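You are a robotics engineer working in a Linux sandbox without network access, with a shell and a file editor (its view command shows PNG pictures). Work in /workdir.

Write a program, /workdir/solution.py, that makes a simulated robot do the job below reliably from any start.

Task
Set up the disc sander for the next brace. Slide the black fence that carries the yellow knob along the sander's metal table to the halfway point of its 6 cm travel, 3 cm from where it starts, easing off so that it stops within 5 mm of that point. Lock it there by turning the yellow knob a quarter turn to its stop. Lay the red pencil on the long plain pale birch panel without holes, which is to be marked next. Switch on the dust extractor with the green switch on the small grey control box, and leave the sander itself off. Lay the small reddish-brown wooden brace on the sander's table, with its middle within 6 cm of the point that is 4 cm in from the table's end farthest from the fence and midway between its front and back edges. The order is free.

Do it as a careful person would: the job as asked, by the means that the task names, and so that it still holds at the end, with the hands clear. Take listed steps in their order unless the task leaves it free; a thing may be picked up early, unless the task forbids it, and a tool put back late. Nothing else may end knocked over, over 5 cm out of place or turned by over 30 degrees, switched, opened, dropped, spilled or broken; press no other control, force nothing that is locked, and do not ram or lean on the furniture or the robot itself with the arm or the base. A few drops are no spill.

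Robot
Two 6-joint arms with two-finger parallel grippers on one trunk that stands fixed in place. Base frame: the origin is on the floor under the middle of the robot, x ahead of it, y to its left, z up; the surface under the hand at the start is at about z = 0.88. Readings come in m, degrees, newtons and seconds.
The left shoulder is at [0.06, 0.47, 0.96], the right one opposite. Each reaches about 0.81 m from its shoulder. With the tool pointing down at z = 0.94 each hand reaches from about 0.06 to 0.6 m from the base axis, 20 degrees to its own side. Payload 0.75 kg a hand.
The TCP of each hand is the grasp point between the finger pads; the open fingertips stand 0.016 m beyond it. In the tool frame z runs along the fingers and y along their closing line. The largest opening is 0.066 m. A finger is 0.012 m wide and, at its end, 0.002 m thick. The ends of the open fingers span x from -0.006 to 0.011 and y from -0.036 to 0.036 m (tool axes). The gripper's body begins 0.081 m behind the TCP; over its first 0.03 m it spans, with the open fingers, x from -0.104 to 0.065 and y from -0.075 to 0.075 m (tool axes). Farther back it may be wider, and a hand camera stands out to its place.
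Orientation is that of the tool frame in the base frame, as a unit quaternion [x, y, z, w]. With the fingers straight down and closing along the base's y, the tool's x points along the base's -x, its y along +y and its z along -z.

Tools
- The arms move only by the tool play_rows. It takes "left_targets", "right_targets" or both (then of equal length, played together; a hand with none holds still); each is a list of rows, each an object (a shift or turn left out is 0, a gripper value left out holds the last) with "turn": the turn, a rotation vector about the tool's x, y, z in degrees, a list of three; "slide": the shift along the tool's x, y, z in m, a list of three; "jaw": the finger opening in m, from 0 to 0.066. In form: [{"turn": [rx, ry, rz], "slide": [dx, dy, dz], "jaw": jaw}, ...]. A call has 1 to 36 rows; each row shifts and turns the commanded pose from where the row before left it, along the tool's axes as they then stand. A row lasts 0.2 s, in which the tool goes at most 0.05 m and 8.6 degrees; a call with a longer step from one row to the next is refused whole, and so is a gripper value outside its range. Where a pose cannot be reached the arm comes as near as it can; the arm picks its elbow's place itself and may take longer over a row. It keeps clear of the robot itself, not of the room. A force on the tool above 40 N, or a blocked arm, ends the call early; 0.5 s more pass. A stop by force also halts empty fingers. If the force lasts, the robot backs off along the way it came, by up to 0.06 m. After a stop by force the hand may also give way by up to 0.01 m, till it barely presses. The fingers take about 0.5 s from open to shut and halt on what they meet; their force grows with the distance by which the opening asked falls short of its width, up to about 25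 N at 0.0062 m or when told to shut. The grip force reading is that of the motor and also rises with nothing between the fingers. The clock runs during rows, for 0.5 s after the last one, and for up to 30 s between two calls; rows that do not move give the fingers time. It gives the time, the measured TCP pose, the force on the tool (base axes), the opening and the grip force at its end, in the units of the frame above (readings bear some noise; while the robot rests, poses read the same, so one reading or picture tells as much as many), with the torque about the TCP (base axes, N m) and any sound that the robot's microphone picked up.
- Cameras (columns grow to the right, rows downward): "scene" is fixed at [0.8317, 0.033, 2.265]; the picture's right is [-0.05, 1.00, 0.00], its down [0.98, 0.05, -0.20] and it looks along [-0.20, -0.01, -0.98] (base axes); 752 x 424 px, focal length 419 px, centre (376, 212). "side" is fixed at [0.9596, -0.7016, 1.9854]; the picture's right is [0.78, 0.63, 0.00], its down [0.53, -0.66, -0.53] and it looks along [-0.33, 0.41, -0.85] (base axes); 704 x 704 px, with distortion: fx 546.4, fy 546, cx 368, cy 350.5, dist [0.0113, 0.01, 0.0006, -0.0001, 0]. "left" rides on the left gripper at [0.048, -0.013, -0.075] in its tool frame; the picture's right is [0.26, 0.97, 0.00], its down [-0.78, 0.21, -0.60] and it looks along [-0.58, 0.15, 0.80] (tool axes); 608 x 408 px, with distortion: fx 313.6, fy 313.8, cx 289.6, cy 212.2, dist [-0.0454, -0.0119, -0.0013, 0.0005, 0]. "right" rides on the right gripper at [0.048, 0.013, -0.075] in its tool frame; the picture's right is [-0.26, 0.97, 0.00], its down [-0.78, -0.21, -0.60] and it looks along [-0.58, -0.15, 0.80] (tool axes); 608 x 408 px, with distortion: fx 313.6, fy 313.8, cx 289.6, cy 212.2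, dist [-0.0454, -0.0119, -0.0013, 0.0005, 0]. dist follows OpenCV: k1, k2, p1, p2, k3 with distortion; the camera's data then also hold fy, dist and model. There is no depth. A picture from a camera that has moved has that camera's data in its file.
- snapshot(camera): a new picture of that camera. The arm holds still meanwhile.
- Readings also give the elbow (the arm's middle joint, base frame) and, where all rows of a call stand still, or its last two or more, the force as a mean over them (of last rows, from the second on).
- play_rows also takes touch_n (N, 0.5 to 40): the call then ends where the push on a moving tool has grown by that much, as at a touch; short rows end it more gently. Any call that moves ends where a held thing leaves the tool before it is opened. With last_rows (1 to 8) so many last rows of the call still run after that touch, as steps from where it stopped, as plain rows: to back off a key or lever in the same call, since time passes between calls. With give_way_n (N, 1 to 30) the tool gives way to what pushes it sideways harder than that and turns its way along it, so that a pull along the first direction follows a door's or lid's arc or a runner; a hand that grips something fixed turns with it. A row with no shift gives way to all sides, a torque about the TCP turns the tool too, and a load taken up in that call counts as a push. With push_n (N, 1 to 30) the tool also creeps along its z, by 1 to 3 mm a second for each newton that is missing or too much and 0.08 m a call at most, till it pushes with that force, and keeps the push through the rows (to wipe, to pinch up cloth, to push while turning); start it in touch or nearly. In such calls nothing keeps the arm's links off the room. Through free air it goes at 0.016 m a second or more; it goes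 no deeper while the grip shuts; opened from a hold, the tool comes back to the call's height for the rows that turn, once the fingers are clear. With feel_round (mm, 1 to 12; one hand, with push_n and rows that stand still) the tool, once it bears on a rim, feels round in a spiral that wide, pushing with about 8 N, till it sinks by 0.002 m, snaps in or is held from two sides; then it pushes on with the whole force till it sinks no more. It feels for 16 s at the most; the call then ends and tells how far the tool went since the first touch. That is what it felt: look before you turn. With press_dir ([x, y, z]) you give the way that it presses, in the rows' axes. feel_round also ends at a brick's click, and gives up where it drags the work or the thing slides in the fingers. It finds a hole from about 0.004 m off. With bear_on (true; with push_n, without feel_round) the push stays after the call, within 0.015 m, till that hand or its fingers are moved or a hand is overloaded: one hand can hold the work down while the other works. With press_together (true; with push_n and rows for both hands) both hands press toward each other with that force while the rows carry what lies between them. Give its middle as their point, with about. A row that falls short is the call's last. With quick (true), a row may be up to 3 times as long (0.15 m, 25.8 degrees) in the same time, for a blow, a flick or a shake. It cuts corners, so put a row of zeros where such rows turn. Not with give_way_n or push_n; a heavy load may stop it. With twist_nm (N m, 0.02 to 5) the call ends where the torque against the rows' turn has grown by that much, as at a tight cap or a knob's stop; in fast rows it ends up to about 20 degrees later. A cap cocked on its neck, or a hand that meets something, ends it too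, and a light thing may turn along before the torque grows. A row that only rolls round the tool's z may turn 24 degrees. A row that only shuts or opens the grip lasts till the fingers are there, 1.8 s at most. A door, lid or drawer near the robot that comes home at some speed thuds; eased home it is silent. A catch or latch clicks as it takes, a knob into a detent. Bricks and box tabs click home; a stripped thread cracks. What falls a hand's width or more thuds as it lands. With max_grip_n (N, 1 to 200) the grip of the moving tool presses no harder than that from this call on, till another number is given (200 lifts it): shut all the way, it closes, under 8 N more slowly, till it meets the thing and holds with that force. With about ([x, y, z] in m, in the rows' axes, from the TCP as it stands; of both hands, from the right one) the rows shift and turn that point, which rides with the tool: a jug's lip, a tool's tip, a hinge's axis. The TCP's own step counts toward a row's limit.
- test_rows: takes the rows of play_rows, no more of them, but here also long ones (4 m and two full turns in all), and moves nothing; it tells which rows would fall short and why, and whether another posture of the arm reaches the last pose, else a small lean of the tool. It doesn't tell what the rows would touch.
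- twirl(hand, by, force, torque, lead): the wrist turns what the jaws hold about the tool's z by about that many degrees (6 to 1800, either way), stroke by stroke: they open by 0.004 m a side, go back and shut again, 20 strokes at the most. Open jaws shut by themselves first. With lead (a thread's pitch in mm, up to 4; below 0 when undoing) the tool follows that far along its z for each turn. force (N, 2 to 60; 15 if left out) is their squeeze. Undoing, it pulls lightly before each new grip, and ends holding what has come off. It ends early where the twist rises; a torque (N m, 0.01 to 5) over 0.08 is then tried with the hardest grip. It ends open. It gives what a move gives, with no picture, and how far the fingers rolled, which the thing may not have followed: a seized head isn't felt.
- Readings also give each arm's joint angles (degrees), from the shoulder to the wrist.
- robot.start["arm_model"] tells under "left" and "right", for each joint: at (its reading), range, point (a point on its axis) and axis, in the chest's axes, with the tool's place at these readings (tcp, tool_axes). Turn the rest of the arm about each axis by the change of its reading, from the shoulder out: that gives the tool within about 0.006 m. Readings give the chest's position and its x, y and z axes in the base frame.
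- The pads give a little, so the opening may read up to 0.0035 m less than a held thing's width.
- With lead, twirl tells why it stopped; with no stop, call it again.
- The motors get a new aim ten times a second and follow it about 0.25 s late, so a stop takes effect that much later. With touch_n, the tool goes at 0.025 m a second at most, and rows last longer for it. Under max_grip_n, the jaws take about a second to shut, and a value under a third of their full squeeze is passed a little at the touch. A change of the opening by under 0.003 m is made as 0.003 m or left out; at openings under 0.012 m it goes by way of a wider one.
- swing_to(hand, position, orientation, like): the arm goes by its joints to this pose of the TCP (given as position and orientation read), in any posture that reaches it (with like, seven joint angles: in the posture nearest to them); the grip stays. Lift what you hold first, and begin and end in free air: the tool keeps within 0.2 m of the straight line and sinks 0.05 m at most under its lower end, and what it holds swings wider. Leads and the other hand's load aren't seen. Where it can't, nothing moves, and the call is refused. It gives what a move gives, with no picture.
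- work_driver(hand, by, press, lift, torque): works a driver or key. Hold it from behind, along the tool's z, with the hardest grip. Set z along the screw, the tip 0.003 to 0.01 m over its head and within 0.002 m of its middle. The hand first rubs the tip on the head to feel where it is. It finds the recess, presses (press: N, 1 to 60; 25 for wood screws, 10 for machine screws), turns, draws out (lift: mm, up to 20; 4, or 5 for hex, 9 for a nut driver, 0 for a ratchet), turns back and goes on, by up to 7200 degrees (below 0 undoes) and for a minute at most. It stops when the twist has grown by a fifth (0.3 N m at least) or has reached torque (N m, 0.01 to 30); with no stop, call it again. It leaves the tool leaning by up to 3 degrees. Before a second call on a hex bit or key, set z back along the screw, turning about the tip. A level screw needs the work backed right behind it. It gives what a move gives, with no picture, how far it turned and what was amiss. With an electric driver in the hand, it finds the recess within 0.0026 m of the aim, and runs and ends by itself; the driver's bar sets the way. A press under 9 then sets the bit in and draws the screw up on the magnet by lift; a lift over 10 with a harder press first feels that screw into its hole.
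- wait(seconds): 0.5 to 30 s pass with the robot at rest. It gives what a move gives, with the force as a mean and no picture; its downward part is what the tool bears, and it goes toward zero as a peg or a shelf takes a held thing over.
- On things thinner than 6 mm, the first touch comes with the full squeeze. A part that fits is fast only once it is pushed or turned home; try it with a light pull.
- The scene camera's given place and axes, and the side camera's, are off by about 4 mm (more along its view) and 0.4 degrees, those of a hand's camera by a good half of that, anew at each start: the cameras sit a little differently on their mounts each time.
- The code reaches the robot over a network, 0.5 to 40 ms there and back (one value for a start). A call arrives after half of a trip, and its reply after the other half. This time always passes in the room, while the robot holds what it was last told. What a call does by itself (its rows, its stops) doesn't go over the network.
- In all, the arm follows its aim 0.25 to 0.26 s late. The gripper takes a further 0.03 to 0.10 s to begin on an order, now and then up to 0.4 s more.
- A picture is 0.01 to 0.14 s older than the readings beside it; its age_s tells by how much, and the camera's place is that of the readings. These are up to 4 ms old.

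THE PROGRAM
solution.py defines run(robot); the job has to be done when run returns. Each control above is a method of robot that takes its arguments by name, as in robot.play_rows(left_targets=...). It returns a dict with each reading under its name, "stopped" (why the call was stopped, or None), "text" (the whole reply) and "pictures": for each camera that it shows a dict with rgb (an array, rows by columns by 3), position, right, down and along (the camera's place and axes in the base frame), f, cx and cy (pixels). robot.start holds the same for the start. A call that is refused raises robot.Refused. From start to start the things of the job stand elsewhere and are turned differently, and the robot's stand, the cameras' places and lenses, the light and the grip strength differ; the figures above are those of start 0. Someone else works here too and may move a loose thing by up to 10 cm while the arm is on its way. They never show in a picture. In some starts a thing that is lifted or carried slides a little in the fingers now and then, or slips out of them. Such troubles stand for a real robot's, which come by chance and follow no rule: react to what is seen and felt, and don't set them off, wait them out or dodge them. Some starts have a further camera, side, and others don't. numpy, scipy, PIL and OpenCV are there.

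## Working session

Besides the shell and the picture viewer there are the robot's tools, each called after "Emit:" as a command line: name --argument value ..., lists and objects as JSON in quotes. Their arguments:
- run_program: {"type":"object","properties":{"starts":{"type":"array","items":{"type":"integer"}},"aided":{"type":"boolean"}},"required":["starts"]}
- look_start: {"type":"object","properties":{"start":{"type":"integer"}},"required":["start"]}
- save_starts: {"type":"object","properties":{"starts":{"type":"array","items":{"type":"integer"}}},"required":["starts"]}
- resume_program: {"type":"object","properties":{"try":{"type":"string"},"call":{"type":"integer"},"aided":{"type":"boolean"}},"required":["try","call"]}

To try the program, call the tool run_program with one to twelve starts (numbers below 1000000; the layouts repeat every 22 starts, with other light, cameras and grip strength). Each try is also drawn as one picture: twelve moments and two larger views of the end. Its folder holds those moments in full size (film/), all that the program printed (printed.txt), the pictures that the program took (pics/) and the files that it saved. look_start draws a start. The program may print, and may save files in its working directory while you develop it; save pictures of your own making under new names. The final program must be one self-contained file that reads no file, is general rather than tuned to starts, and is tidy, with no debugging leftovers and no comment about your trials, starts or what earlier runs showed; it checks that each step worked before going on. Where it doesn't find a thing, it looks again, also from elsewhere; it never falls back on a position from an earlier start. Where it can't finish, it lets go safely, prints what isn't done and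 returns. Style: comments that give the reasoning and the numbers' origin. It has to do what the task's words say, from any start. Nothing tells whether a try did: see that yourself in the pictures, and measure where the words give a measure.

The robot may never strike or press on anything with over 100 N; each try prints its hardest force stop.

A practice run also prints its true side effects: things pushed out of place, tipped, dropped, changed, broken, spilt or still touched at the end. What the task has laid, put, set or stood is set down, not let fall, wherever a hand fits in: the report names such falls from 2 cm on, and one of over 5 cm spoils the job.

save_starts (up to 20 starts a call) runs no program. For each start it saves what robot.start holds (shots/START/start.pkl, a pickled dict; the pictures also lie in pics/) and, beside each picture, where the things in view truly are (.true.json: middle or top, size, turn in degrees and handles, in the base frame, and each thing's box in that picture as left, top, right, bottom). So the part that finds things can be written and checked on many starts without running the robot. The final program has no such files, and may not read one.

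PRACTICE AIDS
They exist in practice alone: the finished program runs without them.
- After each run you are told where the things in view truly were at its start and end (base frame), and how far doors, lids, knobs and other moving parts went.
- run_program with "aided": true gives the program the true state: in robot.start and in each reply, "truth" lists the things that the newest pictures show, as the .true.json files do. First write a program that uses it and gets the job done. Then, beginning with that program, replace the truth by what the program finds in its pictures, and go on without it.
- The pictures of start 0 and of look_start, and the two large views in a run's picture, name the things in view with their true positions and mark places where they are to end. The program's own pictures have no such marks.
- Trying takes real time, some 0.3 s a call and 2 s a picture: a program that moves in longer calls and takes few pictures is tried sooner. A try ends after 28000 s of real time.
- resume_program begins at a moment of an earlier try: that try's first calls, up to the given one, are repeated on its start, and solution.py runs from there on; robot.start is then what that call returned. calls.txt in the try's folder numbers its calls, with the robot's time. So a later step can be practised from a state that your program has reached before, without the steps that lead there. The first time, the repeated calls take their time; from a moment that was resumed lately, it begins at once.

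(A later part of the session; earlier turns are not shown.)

```bash
cd /workdir; mkdir -p dev; cat > dev/summ.py <<'E'
import pickle,json,sys,glob,numpy as np
for i in range(40):
    s=pickle.load(open(f'shots/{i}/start.pkl','rb'))
    T={}
    for f in glob.glob(f'shots/{i}/pics/*.true.json'):
        for t in json.load(open(f))['things']: T.setdefault(t['name'],t)
    def g(n,k='centre'):
        t=T.get(n)
        return None if t is None else (t.get(k),t.get('yaw',t.get('axis')))
    print(i,list(s['pictures']),s['left_position'],s['right_position'],s['chest position'], s['pictures']['scene']['position'],s['pictures']['scene']['f'],s['pictures']['scene']['rgb'].shape)
    for n in sorted(T):
        t=T[n]
        print('    ',n,{k:v for k,v in t.items() if k not in('name','box','moves','shut_open','tilt')})
E
python3 dev/summ.py | head -230
```

```text
0 ['scene', 'right', 'left', 'side'] [0.3002, 0.4701, 1.1582] [0.301, -0.4697, 1.1582] [0.0, 0.0, 0.96] [0.8317 0.033  2.265 ] 419.0 (424, 752, 3)
     birch back panel {'centre': [0.816, -0.345, 0.884], 'size': [0.6, 0.196, 0.009], 'yaw': -1.0, 'foot_top_z': [0.88, 0.889]}
     extractor switch {'centre': [0.607, 0.27, 0.957], 'handles': [[0.609, 0.27, 0.962]], 'axis': [0.0, -1.0, 0.0], 'pivot': [0.6, 0.27, 0.94], 'now': -22.0}
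     fence lock {'centre': [0.483, 0.049, 1.098], 'handles': [[0.483, 0.049, 1.099]], 'axis': [0.0, 0.0, -1.0], 'pivot': [0.483, 0.049, 1.084], 'now': 0.0}
     hardwood brace {'centre': [0.45, -0.27, 0.895], 'size': [0.12, 0.03, 0.03], 'yaw': -90.0, 'foot_top_z': [0.88, 0.91]}
     pencil {'centre': [0.369, -0.256, 0.884], 'size': [0.172, 0.008, 0.008], 'yaw': -103.0, 'foot_top_z': [0.88, 0.888]}
     sander fence {'centre': [0.496, 0.048, 1.072], 'axis': [0.0, -1.0, 0.0], 'now': 0.0}
     sander table {'top': [0.493, -0.065, 1.062], 'size': [0.11, 0.09], 'yaw': -90.0}
     tape measure {'centre': [0.3, -0.5, 0.913], 'size': [0.072, 0.032, 0.067], 'yaw': -90.0, 'foot_top_z': [0.88, 0.947]}
1 ['scene', 'right', 'left', 'side'] [0.3008, 0.4703, 1.1579] [0.3006, -0.4704, 1.1582] [0.0001, -0.0001, 0.9601] [0.5835 0.3352 2.2184] 582.5 (424, 752, 3)
     birch back panel {'centre': [0.816, -0.345, 0.884], 'size': [0.6, 0.196, 0.009], 'yaw': -1.0, 'foot_top_z': [0.88, 0.889]}
     extractor switch {'centre': [0.607, 0.27, 0.957], 'handles': [[0.609, 0.27, 0.962]], 'axis': [0.0, -1.0, 0.0], 'pivot': [0.6, 0.27, 0.94], 'now': -22.0}
     fence lock {'centre': [0.483, 0.049, 1.098], 'handles': [[0.483, 0.049, 1.099]], 'axis': [0.0, 0.0, -1.0], 'pivot': [0.483, 0.049, 1.084], 'now': 0.0}
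     hardwood brace {'centre': [0.432, -0.367, 0.895], 'size': [0.12, 0.03, 0.03], 'yaw': -88.0, 'foot_top_z': [0.88, 0.91]}
     pencil {'centre': [0.365, -0.255, 0.884], 'size': [0.172, 0.008, 0.008], 'yaw': -24.0, 'foot_top_z': [0.88, 0.888]}
     sander fence {'centre': [0.496, 0.048, 1.072], 'axis': [0.0, -1.0, 0.0], 'now': 0.0}
     sander table {'top': [0.493, -0.065, 1.062], 'size': [0.11, 0.09], 'yaw': -90.0}
     tape measure {'centre': [0.3, -0.5, 0.913], 'size': [0.072, 0.032, 0.067], 'yaw': -90.0, 'foot_top_z': [0.88, 0.947]}
2 ['scene', 'right', 'left', 'side'] [0.3009, 0.4698, 1.158] [0.3004, -0.4699, 1.158] [-0.0001, 0.0001, 0.9599] [ 1.0155 -0.0772  2.2464] 376.5 (424, 752, 3)
     birch back panel {'centre': [0.816, -0.395, 0.884], 'size': [0.6, 0.196, 0.009], 'yaw': -1.0, 'foot_top_z': [0.88, 0.889]}
     extractor switch {'centre': [0.607, 0.22, 0.957], 'handles': [[0.609, 0.22, 0.962]], 'axis': [0.0, -1.0, 0.0], 'pivot': [0.6, 0.22, 0.94], 'now': -22.0}
     fence lock {'centre': [0.483, -0.001, 1.098], 'handles': [[0.483, -0.001, 1.099]], 'axis': [0.0, 0.0, -1.0], 'pivot': [0.483, -0.001, 1.084], 'now': 0.0}
     hardwood brace {'centre': [0.432, -0.346, 0.895], 'size': [0.12, 0.03, 0.03], 'yaw': 100.0, 'foot_top_z': [0.88, 0.91]}
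     pencil {'centre': [0.37, -0.371, 0.884], 'size': [0.172, 0.008, 0.008], 'yaw': -102.0, 'foot_top_z': [0.88, 0.888]}
     sander fence {'centre': [0.496, -0.002, 1.072], 'axis': [0.0, -1.0, 0.0], 'now': 0.0}
     sander table {'top': [0.493, -0.115, 1.062], 'size': [0.11, 0.09], 'yaw': -90.0}
     tape measure {'centre': [0.3, -0.55, 0.913], 'size': [0.072, 0.032, 0.067], 'yaw': -90.0, 'foot_top_z': [0.88, 0.947]}
3 ['scene', 'right', 'left', 'side'] [0.3003, 0.47, 1.158] [0.3004, -0.4705, 1.1581] [0.0, -0.0, 0.96] [ 1.0148 -0.0449  2.2477] 388.3 (424, 752, 3)
     birch back panel {'centre': [0.816, -0.395, 0.884], 'size': [0.6, 0.196, 0.009], 'yaw': -1.0, 'foot_top_z': [0.88, 0.889]}
     fence lock {'centre': [0.483, -0.001, 1.098], 'handles': [[0.483, -0.001, 1.099]], 'axis': [0.0, 0.0, -1.0], 'pivot': [0.483, -0.001, 1.084], 'now': 0.0}
     hardwood brace {'centre': [0.44, -0.426, 0.895], 'size': [0.12, 0.03, 0.03], 'yaw': -6.0, 'foot_top_z': [0.88, 0.91]}
     pencil {'centre': [0.331, -0.169, 0.884], 'size': [0.172, 0.008, 0.008], 'yaw': 18.0, 'foot_top_z': [0.88, 0.888]}
     sander fence {'centre': [0.496, -0.002, 1.072], 'axis': [0.0, -1.0, 0.0], 'now': 0.0}
     sander table {'top': [0.493, -0.115, 1.062], 'size': [0.11, 0.09], 'yaw': -90.0}
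     tape measure {'centre': [0.3, -0.55, 0.913], 'size': [0.072, 0.032, 0.067], 'yaw': -90.0, 'foot_top_z': [0.88, 0.947]}
4 ['scene', 'right', 'left', 'side'] [0.3006, 0.4696, 1.1576] [0.3004, -0.4703, 1.1588] [0.0001, 0.0001, 0.9601] [ 0.8566 -0.1919  2.2508] 375.0 (424, 752, 3)
     birch back panel {'centre': [0.816, -0.345, 0.884], 'size': [0.6, 0.196, 0.009], 'yaw': -1.0, 'foot_top_z': [0.88, 0.889]}
     extractor switch {'centre': [0.607, 0.27, 0.957], 'handles': [[0.609, 0.27, 0.962]], 'axis': [0.0, -1.0, 0.0], 'pivot': [0.6, 0.27, 0.94], 'now': -22.0}
     fence lock {'centre': [0.483, 0.049, 1.098], 'handles': [[0.483, 0.049, 1.099]], 'axis': [0.0, 0.0, -1.0], 'pivot': [0.483, 0.049, 1.084], 'now': 0.0}
     hardwood brace {'centre': [0.436, -0.28, 0.895], 'size': [0.12, 0.03, 0.03], 'yaw': -107.0, 'foot_top_z': [0.88, 0.91]}
     pencil {'centre': [0.261, -0.146, 0.884], 'size': [0.172, 0.008, 0.008], 'yaw': -68.0, 'foot_top_z': [0.88, 0.888]}
     sander fence {'centre': [0.496, 0.048, 1.072], 'axis': [0.0, -1.0, 0.0], 'now': 0.0}
     sander table {'top': [0.493, -0.065, 1.062], 'size': [0.11, 0.09], 'yaw': -90.0}
     tape measure {'centre': [0.3, -0.5, 0.913], 'size': [0.072, 0.032, 0.067], 'yaw': -90.0, 'foot_top_z': [0.88, 0.947]}
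5 ['scene', 'right', 'left', 'side'] [0.3005, 0.4701, 1.158] [0.3008, -0.4703, 1.158] [0.0, 0.0, 0.9599] [0.6187 0.2548 2.2636] 582.5 (424, 752, 3)
     birch back panel {'centre': [0.816, -0.395, 0.884], 'size': [0.6, 0.196, 0.009], 'yaw': -1.0, 'foot_top_z': [0.88, 0.889]}
     extractor switch {'centre': [0.607, 0.22, 0.957], 'handles': [[0.609, 0.22, 0.962]], 'axis': [0.0, -1.0, 0.0], 'pivot': [0.6, 0.22, 0.94], 'now': -22.0}
     fence lock {'centre': [0.483, -0.001, 1.098], 'handles': [[0.483, -0.001, 1.099]], 'axis': [0.0, 0.0, -1.0], 'pivot': [0.483, -0.001, 1.084], 'now': 0.0}
     hardwood brace {'centre': [0.45, -0.385, 0.895], 'size': [0.12, 0.03, 0.03], 'yaw': 72.0, 'foot_top_z': [0.88, 0.91]}
     pencil {'centre': [0.286, -0.307, 0.884], 'size': [0.172, 0.008, 0.008], 'yaw': 82.0, 'foot_top_z': [0.88, 0.888]}
     sander fence {'centre': [0.496, -0.002, 1.072], 'axis': [0.0, -1.0, 0.0], 'now': 0.0}
     sander table {'top': [0.493, -0.115, 1.062], 'size': [0.11, 0.09], 'yaw': -90.0}
     tape measure {'centre': [0.3, -0.55, 0.913], 'size': [0.072, 0.032, 0.067], 'yaw': -90.0, 'foot_top_z': [0.88, 0.947]}
6 ['scene', 'right', 'left', 'side'] [0.3006, 0.4701, 1.158] [0.3004, -0.47, 1.1582] [-0.0, 0.0, 0.9598] [ 0.8763 -0.1185  2.279 ] 378.2 (424, 752, 3)
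     birch back panel {'centre': [0.816, -0.395, 0.884], 'size': [0.6, 0.196, 0.009], 'yaw': -1.0, 'foot_top_z': [0.88, 0.889]}
     extractor switch {'centre': [0.607, 0.22, 0.957], 'handles': [[0.609, 0.22, 0.962]], 'axis': [0.0, -1.0, 0.0], 'pivot': [0.6, 0.22, 0.94], 'now': -22.0}
     fence lock {'centre': [0.483, -0.001, 1.098], 'handles': [[0.483, -0.001, 1.099]], 'axis': [0.0, 0.0, -1.0], 'pivot': [0.483, -0.001, 1.084], 'now': 0.0}
     hardwood brace {'centre': [0.435, -0.41, 0.895], 'size': [0.12, 0.03, 0.03], 'yaw': -69.0, 'foot_top_z': [0.88, 0.91]}
     pencil {'centre': [0.313, -0.199, 0.884], 'size': [0.172, 0.008, 0.008], 'yaw': -153.0, 'foot_top_z': [0.88, 0.888]}
     sander fence {'centre': [0.496, -0.002, 1.072], 'axis': [0.0, -1.0, 0.0], 'now': 0.0}
     sander table {'top': [0.493, -0.115, 1.062], 'size': [0.11, 0.09], 'yaw': -90.0}
     tape measure {'centre': [0.3, -0.55, 0.913], 'size': [0.072, 0.032, 0.067], 'yaw': -90.0, 'foot_top_z': [0.88, 0.947]}
7 ['scene', 'right', 'left', 'side'] [0.3005, 0.4703, 1.1585] [0.3007, -0.4705, 1.1586] [-0.0, 0.0001, 0.96] [ 0.7377 -0.385   2.2351] 344.9 (424, 752, 3)
     birch back panel {'centre': [0.816, -0.395, 0.884], 'size': [0.6, 0.196, 0.009], 'yaw': -1.0, 'foot_top_z': [0.88, 0.889]}
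     extractor switch {'centre': [0.607, 0.22, 0.957], 'handles': [[0.609, 0.22, 0.962]], 'axis': [0.0, -1.0, 0.0], 'pivot': [0.6, 0.22, 0.94], 'now': -22.0}
     fence lock {'centre': [0.483, -0.001, 1.098], 'handles': [[0.483, -0.001, 1.099]], 'axis': [0.0, 0.0, -1.0], 'pivot': [0.483, -0.001, 1.084], 'now': 0.0}
     hardwood brace {'centre': [0.43, -0.416, 0.895], 'size': [0.12, 0.03, 0.03], 'yaw': 49.0, 'foot_top_z': [0.88, 0.91]}
     pencil {'centre': [0.301, -0.354, 0.884], 'size': [0.172, 0.008, 0.008], 'yaw': -95.0, 'foot_top_z': [0.88, 0.888]}
     sander fence {'centre': [0.496, -0.002, 1.072], 'axis': [0.0, -1.0, 0.0], 'now': 0.0}
     sander table {'top': [0.493, -0.115, 1.062], 'size': [0.11, 0.09], 'yaw': -90.0}
     tape measure {'centre': [0.3, -0.55, 0.913], 'size': [0.072, 0.032, 0.067], 'yaw': -90.0, 'foot_top_z': [0.88, 0.947]}
8 ['scene', 'right', 'left', 'side'] [0.3002, 0.47, 1.1585] [0.3002, -0.4703, 1.158] [0.0001, -0.0, 0.96] [ 0.746  -0.2517  2.2449] 310.8 (424, 752, 3)
     birch back panel {'centre': [0.816, -0.345, 0.884], 'size': [0.6, 0.196, 0.009], 'yaw': -1.0, 'foot_top_z': [0.88, 0.889]}
     extractor switch {'centre': [0.607, 0.27, 0.957], 'handles': [[0.609, 0.27, 0.962]], 'axis': [0.0, -1.0, 0.0], 'pivot': [0.6, 0.27, 0.94], 'now': -22.0}
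     fence lock {'centre': [0.483, 0.049, 1.098], 'handles': [[0.483, 0.049, 1.099]], 'axis': [0.0, 0.0, -1.0], 'pivot': [0.483, 0.049, 1.084], 'now': 0.0}
     hardwood brace {'centre': [0.476, -0.355, 0.895], 'size': [0.12, 0.03, 0.03], 'yaw': 96.0, 'foot_top_z': [0.88, 0.91]}
     pencil {'centre': [0.31, -0.356, 0.884], 'size': [0.172, 0.008, 0.008], 'yaw': 50.0, 'foot_top_z': [0.88, 0.888]}
     sander fence {'centre': [0.496, 0.048, 1.072], 'axis': [0.0, -1.0, 0.0], 'now': 0.0}
     sander table {'top': [0.493, -0.065, 1.062], 'size': [0.11, 0.09], 'yaw': -90.0}
     tape measure {'centre': [0.3, -0.5, 0.913], 'size': [0.072, 0.032, 0.067], 'yaw': -90.0, 'foot_top_z': [0.88, 0.947]}
9 ['scene', 'right', 'left', 'side'] [0.3005, 0.4704, 1.1579] [0.3004, -0.4703, 1.158] [0.0001, -0.0, 0.96] [0.383  0.3328 2.2419] 547.0 (424, 752, 3)
     birch back panel {'centre': [0.816, -0.495, 0.884], 'size': [0.6, 0.196, 0.009], 'yaw': -1.0, 'foot_top_z': [0.88, 0.889]}
     extractor switch {'centre': [0.607, 0.12, 0.957], 'handles': [[0.609, 0.12, 0.962]], 'axis': [0.0, -1.0, 0.0], 'pivot': [0.6, 0.12, 0.94], 'now': -22.0}
     fence lock {'centre': [0.483, -0.101, 1.098], 'handles': [[0.483, -0.101, 1.099]], 'axis': [0.0, 0.0, -1.0], 'pivot': [0.483, -0.101, 1.084], 'now': 0.0}
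     hardwood brace {'centre': [0.438, -0.496, 0.895], 'size': [0.12, 0.03, 0.03], 'yaw': -168.0, 'foot_top_z': [0.88, 0.91]}
     pencil {'centre': [0.253, -0.508, 0.884], 'size': [0.172, 0.008, 0.008], 'yaw': 102.0, 'foot_top_z': [0.88, 0.888]}
     sander fence {'centre': [0.496, -0.102, 1.072], 'axis': [0.0, -1.0, 0.0], 'now': 0.0}
     sander switch {'centre': [0.61, -0.18, 1.159], 'handles': [[0.613, -0.18, 1.164]], 'axis': [0.0, -1.0, 0.0], 'pivot': [0.604, -0.18, 1.142], 'now': -22.0}
     sander table {'top': [0.493, -0.215, 1.062], 'size': [0.11, 0.09], 'yaw': -90.0}
     sanding disc {'centre': [0.551, -0.18, 1.07], 'axis': [-1.0, 0.0, 0.0], 'pivot': [0.553, -0.18, 1.07], 'now': -0.0}
     tape measure {'centre': [0.3, -0.65, 0.913], 'size': [0.072, 0.032, 0.067], 'yaw': -90.0, 'foot_top_z': [0.88, 0.947]}
10 ['scene', 'right', 'left', 'side'] [0.3003, 0.4702, 1.1583] [0.3005, -0.4705, 1.1586] [0.0001, -0.0, 0.9601] [ 0.7015 -0.1743  2.295 ] 309.4 (424, 752, 3)
     birch back panel {'centre': [0.816, -0.395, 0.884], 'size': [0.6, 0.196, 0.009], 'yaw': -1.0, 'foot_top_z': [0.88, 0.889]}
     extractor switch {'centre': [0.607, 0.22, 0.957], 'handles': [[0.609, 0.22, 0.962]], 'axis': [0.0, -1.0, 0.0], 'pivot': [0.6, 0.22, 0.94], 'now': -22.0}
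     fence lock {'centre': [0.483, -0.001, 1.098], 'handles': [[0.483, -0.001, 1.099]], 'axis': [0.0, 0.0, -1.0], 'pivot': [0.483, -0.001, 1.084], 'now': 0.0}
     hardwood brace {'centre': [0.441, -0.387, 0.895], 'size': [0.12, 0.03, 0.03], 'yaw': -136.0, 'foot_top_z': [0.88, 0.91]}
     pencil {'centre': [0.296, -0.254, 0.884], 'size': [0.172, 0.008, 0.008], 'yaw': -27.0, 'foot_top_z': [0.88, 0.888]}
     sander fence {'centre': [0.496, -0.002, 1.072], 'axis': [0.0, -1.0, 0.0], 'now': 0.0}
     sander table {'top': [0.493, -0.115, 1.062], 'size': [0.11, 0.09], 'yaw': -90.0}
     tape measure {'centre': [0.3, -0.55, 0.913], 'size': [0.072, 0.032, 0.067], 'yaw': -90.0, 'foot_top_z': [0.88, 0.947]}
11 ['scene', 'right', 'left', 'side'] [0.3008, 0.4698, 1.1578] [0.3004, -0.4706, 1.1585] [-0.0, 0.0001, 0.96] [ 0.8519 -0.2026  2.27  ] 383.2 (424, 752, 3)
     birch back panel {'centre': [0.816, -0.395, 0.884], 'size': [0.6, 0.196, 0.009], 'yaw': -1.0, 'foot_top_z': [0.88, 0.889]}
     extractor switch {'centre': [0.607, 0.22, 0.957], 'handles': [[0.609, 0.22, 0.962]], 'axis': [0.0, -1.0, 0.0], 'pivot': [0.6, 0.22, 0.94], 'now': -22.0}
     fence lock {'centre': [0.483, -0.001, 1.098], 'handles': [[0.483, -0.001, 1.099]], 'axis': [0.0, 0.0, -1.0], 'pivot': [0.483, -0.001, 1.084], 'now': 0.0}
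     hardwood brace {'centre': [0.433, -0.403, 0.895], 'size': [0.12, 0.03, 0.03], 'yaw': -127.0, 'foot_top_z': [0.88, 0.91]}
     pencil {'centre': [0.289, -0.354, 0.884], 'size': [0.172, 0.008, 0.008], 'yaw': -109.0, 'foot_top_z': [0.88, 0.888]}
     sander fence {'centre': [0.496, -0.002, 1.072], 'axis': [0.0, -1.0, 0.0], 'now': 0.0}
     sander table {'top': [0.493, -0.115, 1.062], 'size': [0.11, 0.09], 'yaw': -90.0}
     tape measure {'centre': [0.3, -0.55, 0.913], 'size': [0.072, 0.032, 0.067], 'yaw': -90.0, 'foot_top_z': [0.88, 0.947]}
12 ['scene', 'right', 'left', 'side'] [0.3004, 0.4696, 1.1581] [0.3003, -0.4702, 1.1587] [0.0001, 0.0001, 0.96] [ 0.9001 -0.3639  2.1969] 316.5 (424, 752, 3)
     birch back panel {'centre': [0.816, -0.345, 0.884], 'size': [0.6, 0.196, 0.009], 'yaw': -1.0, 'foot_top_z': [0.88, 0.889]}
     extractor switch {'centre': [0.607, 0.27, 0.957], 'handles': [[0.609, 0.27, 0.962]], 'axis': [0.0, -1.0, 0.0], 'pivot': [0.6, 0.27, 0.94], 'now': -22.0}
     fence lock {'centre': [0.483, 0.049, 1.098], 'handles': [[0.483, 0.049, 1.099]], 'axis': [0.0, 0.0, -1.0], 'pivot': [0.483, 0.049, 1.084], 'now': 0.0}
     hardwood brace {'centre': [0.456, -0.364, 0.895], 'size': [0.12, 0.03, 0.03], 'yaw': -120.0, 'foot_top_z': [0.88, 0.91]}
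     pencil {'centre': [0.306, -0.289, 0.884], 'size': [0.172, 0.008, 0.008], 'yaw': 19.0, 'foot_top_z': [0.88, 0.888]}
     sander fence {'centre': [0.496, 0.048, 1.072], 'axis': [0.0, -1.0, 0.0], 'now': 0.0}
     sander table {'top': [0.493, -0.065, 1.062], 'size': [0.11, 0.09], 'yaw': -90.0}
     tape measure {'centre': [0.3, -0.5, 0.913], 'size': [0.072, 0.032, 0.067], 'yaw': -90.0, 'foot_top_z': [0.88, 0.947]}
13 ['scene', 'right', 'left', 'side'] [0.3003, 0.4697, 1.1578] [0.3007, -0.4705, 1.1581] [0.0001, 0.0001, 0.9599] [1.053  0.1742 2.1991] 527.5 (424, 752, 3)
     birch back panel {'centre': [0.816, -0.345, 0.884], 'size': [0.6, 0.196, 0.009], 'yaw': -1.0, 'foot_top_z': [0.88, 0.889]}
     extractor switch {'centre': [0.607, 0.27, 0.957], 'handles': [[0.609, 0.27, 0.962]], 'axis': [0.0, -1.0, 0.0], 'pivot': [0.6, 0.27, 0.94], 'now': -22.0}
     fence lock {'centre': [0.483, 0.049, 1.098], 'handles': [[0.483, 0.049, 1.099]], 'axis': [0.0, 0.0, -1.0], 'pivot': [0.483, 0.049, 1.084], 'now': 0.0}
     hardwood brace {'centre': [0.474, -0.335, 0.895], 'size': [0.12, 0.03, 0.03], 'yaw': -81.0, 'foot_top_z': [0.88, 0.91]}
     pencil {'centre': [0.252, -0.135, 0.884], 'size': [0.172, 0.008, 0.008], 'yaw': -82.0, 'foot_top_z': [0.88, 0.888]}
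     sander fence {'centre': [0.496, 0.048, 1.072], 'axis': [0.0, -1.0, 0.0], 'now': 0.0}
     sander table {'top': [0.493, -0.065, 1.062], 'size': [0.11, 0.09], 'yaw': -90.0}
     tape measure {'centre': [0.3, -0.5, 0.913], 'size': [0.072, 0.032, 0.067], 'yaw': -90.0, 'foot_top_z': [0.88, 0.947]}
14 ['scene', 'right', 'left', 'side'] [0.2999, 0.47, 1.1582] [0.3005, -0.4703, 1.1585] [0.0001, -0.0001, 0.96] [0.809  0.006  2.2686] 363.8 (424, 752, 3)
     birch back panel {'centre': [0.816, -0.345, 0.884], 'size': [0.6, 0.196, 0.009], 'yaw': -1.0, 'foot_top_z': [0.88, 0.889]}
     extractor switch {'centre': [0.607, 0.27, 0.957], 'handles': [[0.609, 0.27, 0.962]], 'axis': [0.0, -1.0, 0.0], 'pivot': [0.6, 0.27, 0.94], 'now': -22.0}
     fence lock {'centre': [0.483, 0.049, 1.098], 'handles': [[0.483, 0.049, 1.099]], 'axis': [0.0, 0.0, -1.0], 'pivot': [0.483, 0.049, 1.084], 'now': 0.0}
     hardwood brace {'centre': [0.461, -0.266, 0.895], 'size': [0.12, 0.03, 0.03], 'yaw': 106.0, 'foot_top_z': [0.88, 0.91]}
     pencil {'centre': [0.33, -0.272, 0.884], 'size': [0.172, 0.008, 0.008], 'yaw': -25.0, 'foot_top_z': [0.88, 0.888]}
     sander fence {'centre': [0.496, 0.048, 1.072], 'axis': [0.0, -1.0, 0.0], 'now': 0.0}
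     sander table {'top': [0.493, -0.065, 1.062], 'size': [0.11, 0.09], 'yaw': -90.0}
     tape measure {'centre': [0.3, -0.5, 0.913], 'size': [0.072, 0.032, 0.067], 'yaw': -90.0, 'foot_top_z': [0.88, 0.947]}
15 ['scene', 'right', 'left', 'side'] [0.3004, 0.4704, 1.1576] [0.3007, -0.4705, 1.1583] [0.0, 0.0001, 0.9601] [0.7513 0.1979 2.2827] 541.5 (424, 752, 3)
     birch back panel {'centre': [0.816, -0.395, 0.884], 'size': [0.6, 0.196, 0.009], 'yaw': -1.0, 'foot_top_z': [0.88, 0.889]}
     extractor switch {'centre': [0.607, 0.22, 0.957], 'handles': [[0.609, 0.22, 0.962]], 'axis': [0.0, -1.0, 0.0], 'pivot': [0.6, 0.22, 0.94], 'now': -22.0}
     fence lock {'centre': [0.483, -0.001, 1.098], 'handles': [[0.483, -0.001, 1.099]], 'axis': [0.0, 0.0, -1.0], 'pivot': [0.483, -0.001, 1.084], 'now': 0.0}
     hardwood brace {'centre': [0.44, -0.341, 0.895], 'size': [0.12, 0.03, 0.03], 'yaw': -91.0, 'foot_top_z': [0.88, 0.91]}
     pencil {'centre': [0.304, -0.326, 0.884], 'size': [0.172, 0.008, 0.008], 'yaw': 3.0, 'foot_top_z': [0.88, 0.888]}
     sander fence {'centre': [0.496, -0.002, 1.072], 'axis': [0.0, -1.0, 0.0], 'now': 0.0}
     sander table {'top': [0.493, -0.115, 1.062], 'size': [0.11, 0.09], 'yaw': -90.0}
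     tape measure {'centre': [0.3, -0.55, 0.913], 'size': [0.072, 0.032, 0.067], 'yaw': -90.0, 'foot_top_z': [0.88, 0.947]}
16 ['scene', 'right', 'left', 'side'] [0.3007, 0.4704, 1.1578] [0.3003, -0.47, 1.1581] [0.0001, 0.0002, 0.96] [ 0.9038 -0.1896  2.2621] 401.9 (424, 752, 3)
     birch back panel {'centre': [0.816, -0.395, 0.884], 'size': [0.6, 0.196, 0.009], 'yaw': -1.0, 'foot_top_z': [0.88, 0.889]}
     extractor switch {'centre': [0.607, 0.22, 0.957], 'handles': [[0.609, 0.22, 0.962]], 'axis': [0.0, -1.0, 0.0], 'pivot': [0.6, 0.22, 0.94], 'now': -22.0}
     fence lock {'centre': [0.483, -0.001, 1.098], 'handles': [[0.483, -0.001, 1.099]], 'axis': [0.0, 0.0, -1.0], 'pivot': [0.483, -0.001, 1.084], 'now': 0.0}
     hardwood brace {'centre': [0.447, -0.341, 0.895], 'size': [0.12, 0.03, 0.03], 'yaw': -55.0, 'foot_top_z': [0.88, 0.91]}
     pencil {'centre': [0.347, -0.367, 0.884], 'size': [0.172, 0.008, 0.008], 'yaw': -77.0, 'foot_top_z': [0.88, 0.888]}
     sander fence {'centre': [0.496, -0.002, 1.072], 'axis': [0.0, -1.0, 0.0], 'now': 0.0}
     sander table {'top': [0.493, -0.115, 1.062], 'size': [0.11, 0.09], 'yaw': -90.0}
     tape measure {'centre': [0.3, -0.55, 0.913], 'size': [0.072, 0.032, 0.067], 'yaw': -90.0, 'foot_top_z': [0.88, 0.947]}
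17 ['scene', 'right', 'left', 'side'] [0.3002, 0.4701, 1.1585] [0.3007, -0.4699, 1.1583] [-0.0, 0.0001, 0.96] [ 0.8894 -0.2785  2.2458] 340.6 (424, 752, 3)
     birch back panel {'centre': [0.816, -0.395, 0.884], 'size': [0.6, 0.196, 0.009], 'yaw': -1.0, 'foot_top_z': [0.88, 0.889]}
     extractor switch {'centre': [0.607, 0.22, 0.957], 'handles': [[0.609, 0.22, 0.962]], 'axis': [0.0, -1.0, 0.0], 'pivot': [0.6, 0.22, 0.94], 'now': -22.0}
     fence lock {'centre': [0.483, -0.001, 1.098], 'handles': [[0.483, -0.001, 1.099]], 'axis': [0.0, 0.0, -1.0], 'pivot': [0.483, -0.001, 1.084], 'now': 0.0}
     hardwood brace {'centre': [0.471, -0.329, 0.895], 'size': [0.12, 0.03, 0.03], 'yaw': 88.0, 'foot_top_z': [0.88, 0.91]}
     pencil {'centre': [0.301, -0.332, 0.884], 'size': [0.172, 0.008, 0.008], 'yaw': -76.0, 'foot_top_z': [0.88, 0.888]}
     sander fence {'centre': [0.496, -0.002, 1.072], 'axis': [0.0, -1.0, 0.0], 'now': 0.0}
     sander table {'top': [0.493, -0.115, 1.062], 'size': [0.11, 0.09], 'yaw': -90.0}
     tape measure {'centre': [0.3, -0.55, 0.913], 'size': [0.072, 0.032, 0.067], 'yaw': -90.0, 'foot_top_z': [0.88, 0.947]}
18 ['scene', 'right', 'left', 'side'] [0.3006, 0.4697, 1.1577] [0.3008, -0.4705, 1.1585] [0.0, 0.0001, 0.96] [1.0541 0.1602 2.1993] 516.8 (424, 752, 3)
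     birch back panel {'centre': [0.816, -0.345, 0.884], 'size': [0.6, 0.196, 0.009], 'yaw': -1.0, 'foot_top_z': [0.88, 0.889]}
     extractor switch {'centre': [0.607, 0.27, 0.957], 'handles': [[0.609, 0.27, 0.962]], 'axis': [0.0, -1.0, 0.0], 'pivot': [0.6, 0.27, 0.94], 'now': -22.0}
     fence lock {'centre': [0.483, 0.049, 1.098], 'handles': [[0.483, 0.049, 1.099]], 'axis': [0.0, 0.0, -1.0], 'pivot': [0.483, 0.049, 1.084], 'now': 0.0}
     hardwood brace {'centre': [0.466, -0.339, 0.895], 'size': [0.12, 0.03, 0.03], 'yaw': 102.0, 'foot_top_z': [0.88, 0.91]}
     pencil {'centre': [0.347, -0.354, 0.884], 'size': [0.172, 0.008, 0.008], 'yaw': -117.0, 'foot_top_z': [0.88, 0.888]}
     sander fence {'centre': [0.496, 0.048, 1.072], 'axis': [0.0, -1.0, 0.0], 'now': 0.0}
     sander table {'top': [0.493, -0.065, 1.062], 'size': [0.11, 0.09], 'yaw': -90.0}
     tape measure {'centre': [0.3, -0.5, 0.913], 'size': [0.072, 0.032, 0.067], 'yaw': -90.0, 'foot_top_z': [0.88, 0.947]}
19 ['scene', 'right', 'left', 'side'] [0.3006, 0.4696, 1.1579] [0.3007, -0.4695, 1.1579] [0.0001, -0.0001, 0.96] [ 0.7815 -0.0142  2.2938] 366.7 (424, 752, 3)
     birch back panel {'centre': [0.816, -0.395, 0.884], 'size': [0.6, 0.196, 0.009], 'yaw': -1.0, 'foot_top_z': [0.88, 0.889]}
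     extractor switch {'centre': [0.607, 0.22, 0.957], 'handles': [[0.609, 0.22, 0.962]], 'axis': [0.0, -1.0, 0.0], 'pivot': [0.6, 0.22, 0.94], 'now': -22.0}
     fence lock {'centre': [0.483, -0.001, 1.098], 'handles': [[0.483, -0.001, 1.099]], 'axis': [0.0, 0.0, -1.0], 'pivot': [0.483, -0.001, 1.084], 'now': 0.0}
     hardwood brace {'centre': [0.458, -0.347, 0.895], 'size': [0.12, 0.03, 0.03], 'yaw': 104.0, 'foot_top_z': [0.88, 0.91]}
     pencil {'centre': [0.355, -0.395, 0.884], 'size': [0.172, 0.008, 0.008], 'yaw': 117.0, 'foot_top_z': [0.88, 0.888]}
     sander fence {'centre': [0.496, -0.002, 1.072], 'axis': [0.0, -1.0, 0.0], 'now': 0.0}
     sander table {'top': [0.493, -0.115, 1.062], 'size': [0.11, 0.09], 'yaw': -90.0}
     tape measure {'centre': [0.3, -0.55, 0.913], 'size': [0.072, 0.032, 0.067], 'yaw': -90.0, 'foot_top_z': [0.88, 0.947]}
20 ['scene', 'right', 'left', 'side'] [0.3004, 0.4697, 1.1581] [0.3008, -0.47, 1.1582] [-0.0002, -0.0001, 0.9599] [1.1008 0.0114 2.1597] 379.7 (424, 752, 3)
     birch back panel {'centre': [0.816, -0.295, 0.884], 'size': [0.6, 0.196, 0.009], 'yaw': -1.0, 'foot_top_z': [0.88, 0.889]}
     extractor switch {'centre': [0.607, 0.32, 0.957], 'handles': [[0.609, 0.32, 0.962]], 'axis': [0.0, -1.0, 0.0], 'pivot': [0.6, 0.32, 0.94], 'now': -22.0}
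     fence lock {'centre': [0.483, 0.099, 1.098], 'handles': [[0.483, 0.099, 1.099]], 'axis': [0.0, 0.0, -1.0], 'pivot': [0.483, 0.099, 1.084], 'now': 0.0}
     hardwood brace {'centre': [0.441, -0.282, 0.895], 'size': [0.12, 0.03, 0.03], 'yaw': -91.0, 'foot_top_z': [0.88, 0.91]}
     pencil {'centre': [0.378, -0.321, 0.884], 'size': [0.172, 0.008, 0.008], 'yaw': -82.0, 'foot_top_z': [0.88, 0.888]}
     sander fence {'centre': [0.496, 0.098, 1.072], 'axis': [0.0, -1.0, 0.0], 'now': 0.0}
     sander table {'top': [0.493, -0.015, 1.062], 'size': [0.11, 0.09], 'yaw': -90.0}
     tape measure {'centre': [0.3, -0.45, 0.913], 'size': [0.072, 0.032, 0.067], 'yaw': -90.0, 'foot_top_z': [0.88, 0.947]}
21 ['scene', 'right', 'left', 'side'] [0.3002, 0.4698, 1.1586] [0.3001, -0.4697, 1.1586] [-0.0001, 0.0, 0.9601] [0.976  0.0532 2.2   ] 395.3 (424, 752, 3)
     birch back panel {'centre': [0.816, -0.295, 0.884], 'size': [0.6, 0.196, 0.009], 'yaw': -1.0, 'foot_top_z': [0.88, 0.889]}
     extractor switch {'centre': [0.607, 0.32, 0.957], 'handles': [[0.609, 0.32, 0.962]], 'axis': [0.0, -1.0, 0.0], 'pivot': [0.6, 0.32, 0.94], 'now': -22.0}
     fence lock {'centre': [0.483, 0.099, 1.098], 'handles': [[0.483, 0.099, 1.099]], 'axis': [0.0, 0.0, -1.0], 'pivot': [0.483, 0.099, 1.084], 'now': 0.0}
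     hardwood brace {'centre': [0.467, -0.209, 0.895], 'size': [0.12, 0.03, 0.03], 'yaw': -101.0, 'foot_top_z': [0.88, 0.91]}
     pencil {'centre': [0.332, -0.214, 0.884], 'size': [0.172, 0.008, 0.008], 'yaw': 167.0, 'foot_top_z': [0.88, 0.888]}
     sander fence {'centre': [0.496, 0.098, 1.072], 'axis': [0.0, -1.0, 0.0], 'now': 0.0}
     sander table {'top': [0.493, -0.015, 1.062], 'size': [0.11, 0.09], 'yaw': -90.0}
     tape measure {'centre': [0.3, -0.45, 0.913], 'size': [0.072, 0.032, 0.067], 'yaw': -90.0, 'foot_top_z': [0.88, 0.947]}
22 ['scene', 'right', 'left', 'side'] [0.3002, 0.4698, 1.1583] [0.3009, -0.4698, 1.1584] [-0.0, 0.0001, 0.9601] [ 1.0659 -0.0359  2.2063] 379.2 (424, 752, 3)
     birch back panel {'centre': [0.816, -0.345, 0.884], 'size': [0.6, 0.196, 0.009], 'yaw': -1.0, 'foot_top_z': [0.88, 0.889]}
     extractor switch {'centre': [0.607, 0.27, 0.957], 'handles': [[0.609, 0.27, 0.962]], 'axis': [0.0, -1.0, 0.0], 'pivot': [0.6, 0.27, 0.94], 'now': -22.0}
     fence lock {'centre': [0.483, 0.049, 1.098], 'handles': [[0.483, 0.049, 1.099]], 'axis': [0.0, 0.0, -1.0], 'pivot': [0.483, 0.049, 1.084], 'now': 0.0}
     hardwood brace {'centre': [0.45, -0.27, 0.895], 'size': [0.12, 0.03, 0.03], 'yaw': -90.0, 'foot_top_z': [0.88, 0.91]}
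     pencil {'centre': [0.369, -0.256, 0.884], 'size': [0.172, 0.008, 0.008], 'yaw': -103.0, 'foot_top_z': [0.88, 0.888]}
     sander fence {'centre': [0.496, 0.048, 1.072], 'axis': [0.0, -1.0, 0.0], 'now': 0.0}
     sander table {'top': [0.493, -0.065, 1.062], 'size': [0.11, 0.09], 'yaw': -90.0}
     tape measure {'centre': [0.3, -0.5, 0.913], 'size': [0.072, 0.032, 0.067], 'yaw': -90.0, 'foot_top_z': [0.88, 0.947]}
23 ['scene', 'right', 'left', 'side'] [0.3006, 0.4701, 1.158] [0.3005, -0.4704, 1.158] [0.0001, 0.0001, 0.9601] [ 0.7502 -0.2684  2.2398] 354.9 (424, 752, 3)
     birch back panel {'centre': [0.816, -0.345, 0.884], 'size': [0.6, 0.196, 0.009], 'yaw': -1.0, 'foot_top_z': [0.88, 0.889]}
     extractor switch {'centre': [0.607, 0.27, 0.957], 'handles': [[0.609, 0.27, 0.962]], 'axis': [0.0, -1.0, 0.0], 'pivot': [0.6, 0.27, 0.94], 'now': -22.0}
     fence lock {'centre': [0.483, 0.049, 1.098], 'handles': [[0.483, 0.049, 1.099]], 'axis': [0.0, 0.0, -1.0], 'pivot': [0.483, 0.049, 1.084], 'now': 0.0}
     hardwood brace {'centre': [0.432, -0.367, 0.895], 'size': [0.12, 0.03, 0.03], 'yaw': -88.0, 'foot_top_z': [0.88, 0.91]}
     pencil {'centre': [0.365, -0.255, 0.884], 'size': [0.172, 0.008, 0.008], 'yaw': -24.0, 'foot_top_z': [0.88, 0.888]}
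     sander fence {'centre': [0.496, 0.048, 1.072], 'axis': [0.0, -1.0, 0.0], 'now': 0.0}
     sander table {'top': [0.493, -0.065, 1.062], 'size': [0.11, 0.09], 'yaw': -90.0}
     tape measure {'centre': [0.3, -0.5, 0.913], 'size': [0.072, 0.032, 0.067], 'yaw': -90.0, 'foot_top_z': [0.88, 0.947]}
24 ['scene', 'right', 'left', 'side'] [0.3008, 0.4698, 1.158] [0.3003, -0.4699, 1.1581] [0.0, -0.0001, 0.96] [0.7053 0.1363 2.2826] 502.5 (424, 752, 3)
     birch back panel {'centre': [0.816, -0.395, 0.884], 'size': [0.6, 0.196, 0.009], 'yaw': -1.0, 'foot_top_z': [0.88, 0.889]}
     extractor switch {'centre': [0.607, 0.22, 0.957], 'handles': [[0.609, 0.22, 0.962]], 'axis': [0.0, -1.0, 0.0], 'pivot': [0.6, 0.22, 0.94], 'now': -22.0}
     fence lock {'centre': [0.483, -0.001, 1.098], 'handles': [[0.483, -0.001, 1.099]], 'axis': [0.0, 0.0, -1.0], 'pivot': [0.483, -0.001, 1.084], 'now': 0.0}
     hardwood brace {'centre': [0.432, -0.346, 0.895], 'size': [0.12, 0.03, 0.03], 'yaw': 100.0, 'foot_top_z': [0.88, 0.91]}
     pencil {'centre': [0.37, -0.371, 0.884], 'size': [0.172, 0.008, 0.008], 'yaw': -102.0, 'foot_top_z': [0.88, 0.888]}
     sander fence {'centre': [0.496, -0.002, 1.072], 'axis': [0.0, -1.0, 0.0], 'now': 0.0}
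     sander table {'top': [0.493, -0.115, 1.062], 'size': [0.11, 0.09], 'yaw': -90.0}
     tape measure {'centre': [0.3, -0.55, 0.913], 'size': [0.072, 0.032, 0.067], 'yaw': -90.0, 'foot_top_z': [0.88, 0.947]}
25 ['scene', 'right', 'left', 'side'] [0.3002, 0.4701, 1.158] [0.3001, -0.4705, 1.1583] [0.0, -0.0, 0.9598] [0.578  0.2141 2.271 ] 582.5 (424, 752, 3)
     birch back panel {'centre': [0.816, -0.395, 0.884], 'size': [0.6, 0.196, 0.009], 'yaw': -1.0, 'foot_top_z': [0.88, 0.889]}
     extractor switch {'centre': [0.607, 0.22, 0.957], 'handles': [[0.609, 0.22, 0.962]], 'axis': [0.0, -1.0, 0.0], 'pivot': [0.6, 0.22, 0.94], 'now': -22.0}
     fence lock {'centre': [0.483, -0.001, 1.098], 'handles': [[0.483, -0.001, 1.099]], 'axis': [0.0, 0.0, -1.0], 'pivot': [0.483, -0.001, 1.084], 'now': 0.0}Traceback (most recent call last):
  File "/workdir/dev/summ.py", line 13, in <module>
    print('    ',n,{k:v for k,v in t.items() if k not in('name','box','moves','shut_open','tilt')})
    ~~~~~^^^^^^^^^^^^^^^^^^^^^^^^^^^^^^^^^^^^^^^^^^^^^^^^^^^^^^^^^^^^^^^^^^^^^^^^^^^^^^^^^^^^^^^^^^
BrokenPipeError: [Errno 32] Broken pipe
```

```bash
cd /workdir; cat > dev/common.py <<'E'
import pickle,json,glob,numpy as np,cv2
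def load(i):
    s=pickle.load(open(f'/workdir/shots/{i}/start.pkl','rb'))
    T={}
    for f in glob.glob(f'/workdir/shots/{i}/pics/*.true.json'):
        for t in json.load(open(f))['things']: T.setdefault(t['name'],t)
    return s,T
def save(p,rgb): cv2.imwrite(p,cv2.cvtColor(np.ascontiguousarray(rgb),cv2.COLOR_RGB2BGR))
def grid(ims,n):
    h=max(i.shape[0] for i in ims); w=max(i.shape[1] for i in ims)
    ims=[np.pad(i,((0,h-i.shape[0]),(0,w-i.shape[1]),(0,0))) for i in ims]
    while len(ims)%n: ims.append(np.zeros_like(ims[0]))
    return np.vstack([np.hstack(ims[k:k+n]) for k in range(0,len(ims),n)])
E
cd dev; python3 -c "
from common import *
ims=[load(i)[0]['pictures']['scene']['rgb'] for i in (1,3,8,9,13,20)]
save('/workdir/pics/a.png',grid(ims,2))
for i in range(22):
    s,T=load(i)
    print(i,T['fence lock']['centre'][1],T['pencil']['centre'][:2],T['pencil']['yaw'],T['hardwood brace']['centre'][:2],T['hardwood brace']['yaw'],s['pictures']['side']['position'],s['pictures']['side']['f'],s['pictures']['right']['f'],s['pictures']['right']['rgb'].shape)
"
```

```text
0 0.049 [0.369, -0.256] -103.0 [0.45, -0.27] -90.0 [ 0.9596 -0.7016  1.9854] 546.4 313.6 (408, 608, 3)
1 0.049 [0.365, -0.255] -24.0 [0.432, -0.367] -88.0 [ 0.6751 -0.8982  1.8319] 605.7 313.6 (408, 608, 3)
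2 -0.001 [0.37, -0.371] -102.0 [0.432, -0.346] 100.0 [ 0.3728 -0.8987  1.8195] 558.2 313.6 (408, 608, 3)
3 -0.001 [0.331, -0.169] 18.0 [0.44, -0.426] -6.0 [ 0.6173 -1.2639  1.9795] 820.8 313.6 (408, 608, 3)
4 0.049 [0.261, -0.146] -68.0 [0.436, -0.28] -107.0 [ 0.8585 -0.9204  1.7841] 632.2 313.6 (408, 608, 3)
5 -0.001 [0.286, -0.307] 82.0 [0.45, -0.385] 72.0 [ 1.5013 -0.5406  2.287 ] 741.5 313.6 (408, 608, 3)
6 -0.001 [0.313, -0.199] -153.0 [0.435, -0.41] -69.0 [ 0.7421 -0.7783  2.0121] 669.4 313.6 (408, 608, 3)
7 -0.001 [0.301, -0.354] -95.0 [0.43, -0.416] 49.0 [0.837  0.8142 1.929 ] 633.9 313.6 (408, 608, 3)
8 0.049 [0.31, -0.356] 50.0 [0.476, -0.355] 96.0 [1.3278 0.164  2.0542] 612.6 313.6 (408, 608, 3)
9 -0.101 [0.253, -0.508] 102.0 [0.438, -0.496] -168.0 [ 0.9097 -1.0858  1.724 ] 627.0 313.6 (408, 608, 3)
10 -0.001 [0.296, -0.254] -27.0 [0.441, -0.387] -136.0 [ 0.4966 -0.9373  1.8334] 585.6 313.6 (408, 608, 3)
11 -0.001 [0.289, -0.354] -109.0 [0.433, -0.403] -127.0 [1.479  0.3421 1.8936] 553.6 313.6 (408, 608, 3)
12 0.049 [0.306, -0.289] 19.0 [0.456, -0.364] -120.0 [1.041  0.5558 2.0653] 672.3 313.6 (408, 608, 3)
13 0.049 [0.252, -0.135] -82.0 [0.474, -0.335] -81.0 [0.418  0.7421 1.9652] 886.0 313.6 (408, 608, 3)
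14 0.049 [0.33, -0.272] -25.0 [0.461, -0.266] 106.0 [ 0.6308 -0.9004  1.827 ] 606.3 313.6 (408, 608, 3)
15 -0.001 [0.304, -0.326] 3.0 [0.44, -0.341] -91.0 [1.2651 0.4337 2.0322] 544.5 313.6 (408, 608, 3)
16 -0.001 [0.347, -0.367] -77.0 [0.447, -0.341] -55.0 [ 0.9083 -0.7568  1.9973] 555.3 313.6 (408, 608, 3)
17 -0.001 [0.301, -0.332] -76.0 [0.471, -0.329] 88.0 [1.3622 0.2674 2.0289] 566.3 313.6 (408, 608, 3)
18 0.049 [0.347, -0.354] -117.0 [0.466, -0.339] 102.0 [ 0.8974 -0.9247  1.7561] 616.2 313.6 (408, 608, 3)
19 -0.001 [0.355, -0.395] 117.0 [0.458, -0.347] 104.0 [1.4119 0.1175 2.0252] 607.9 313.6 (408, 608, 3)
20 0.099 [0.378, -0.321] -82.0 [0.441, -0.282] -91.0 [ 0.7695 -0.6443  2.0306] 617.0 313.6 (408, 608, 3)
21 0.099 [0.332, -0.214] 167.0 [0.467, -0.209] -101.0 [ 0.1987 -0.54    1.9755] 581.3 313.6 (408, 608, 3)
```

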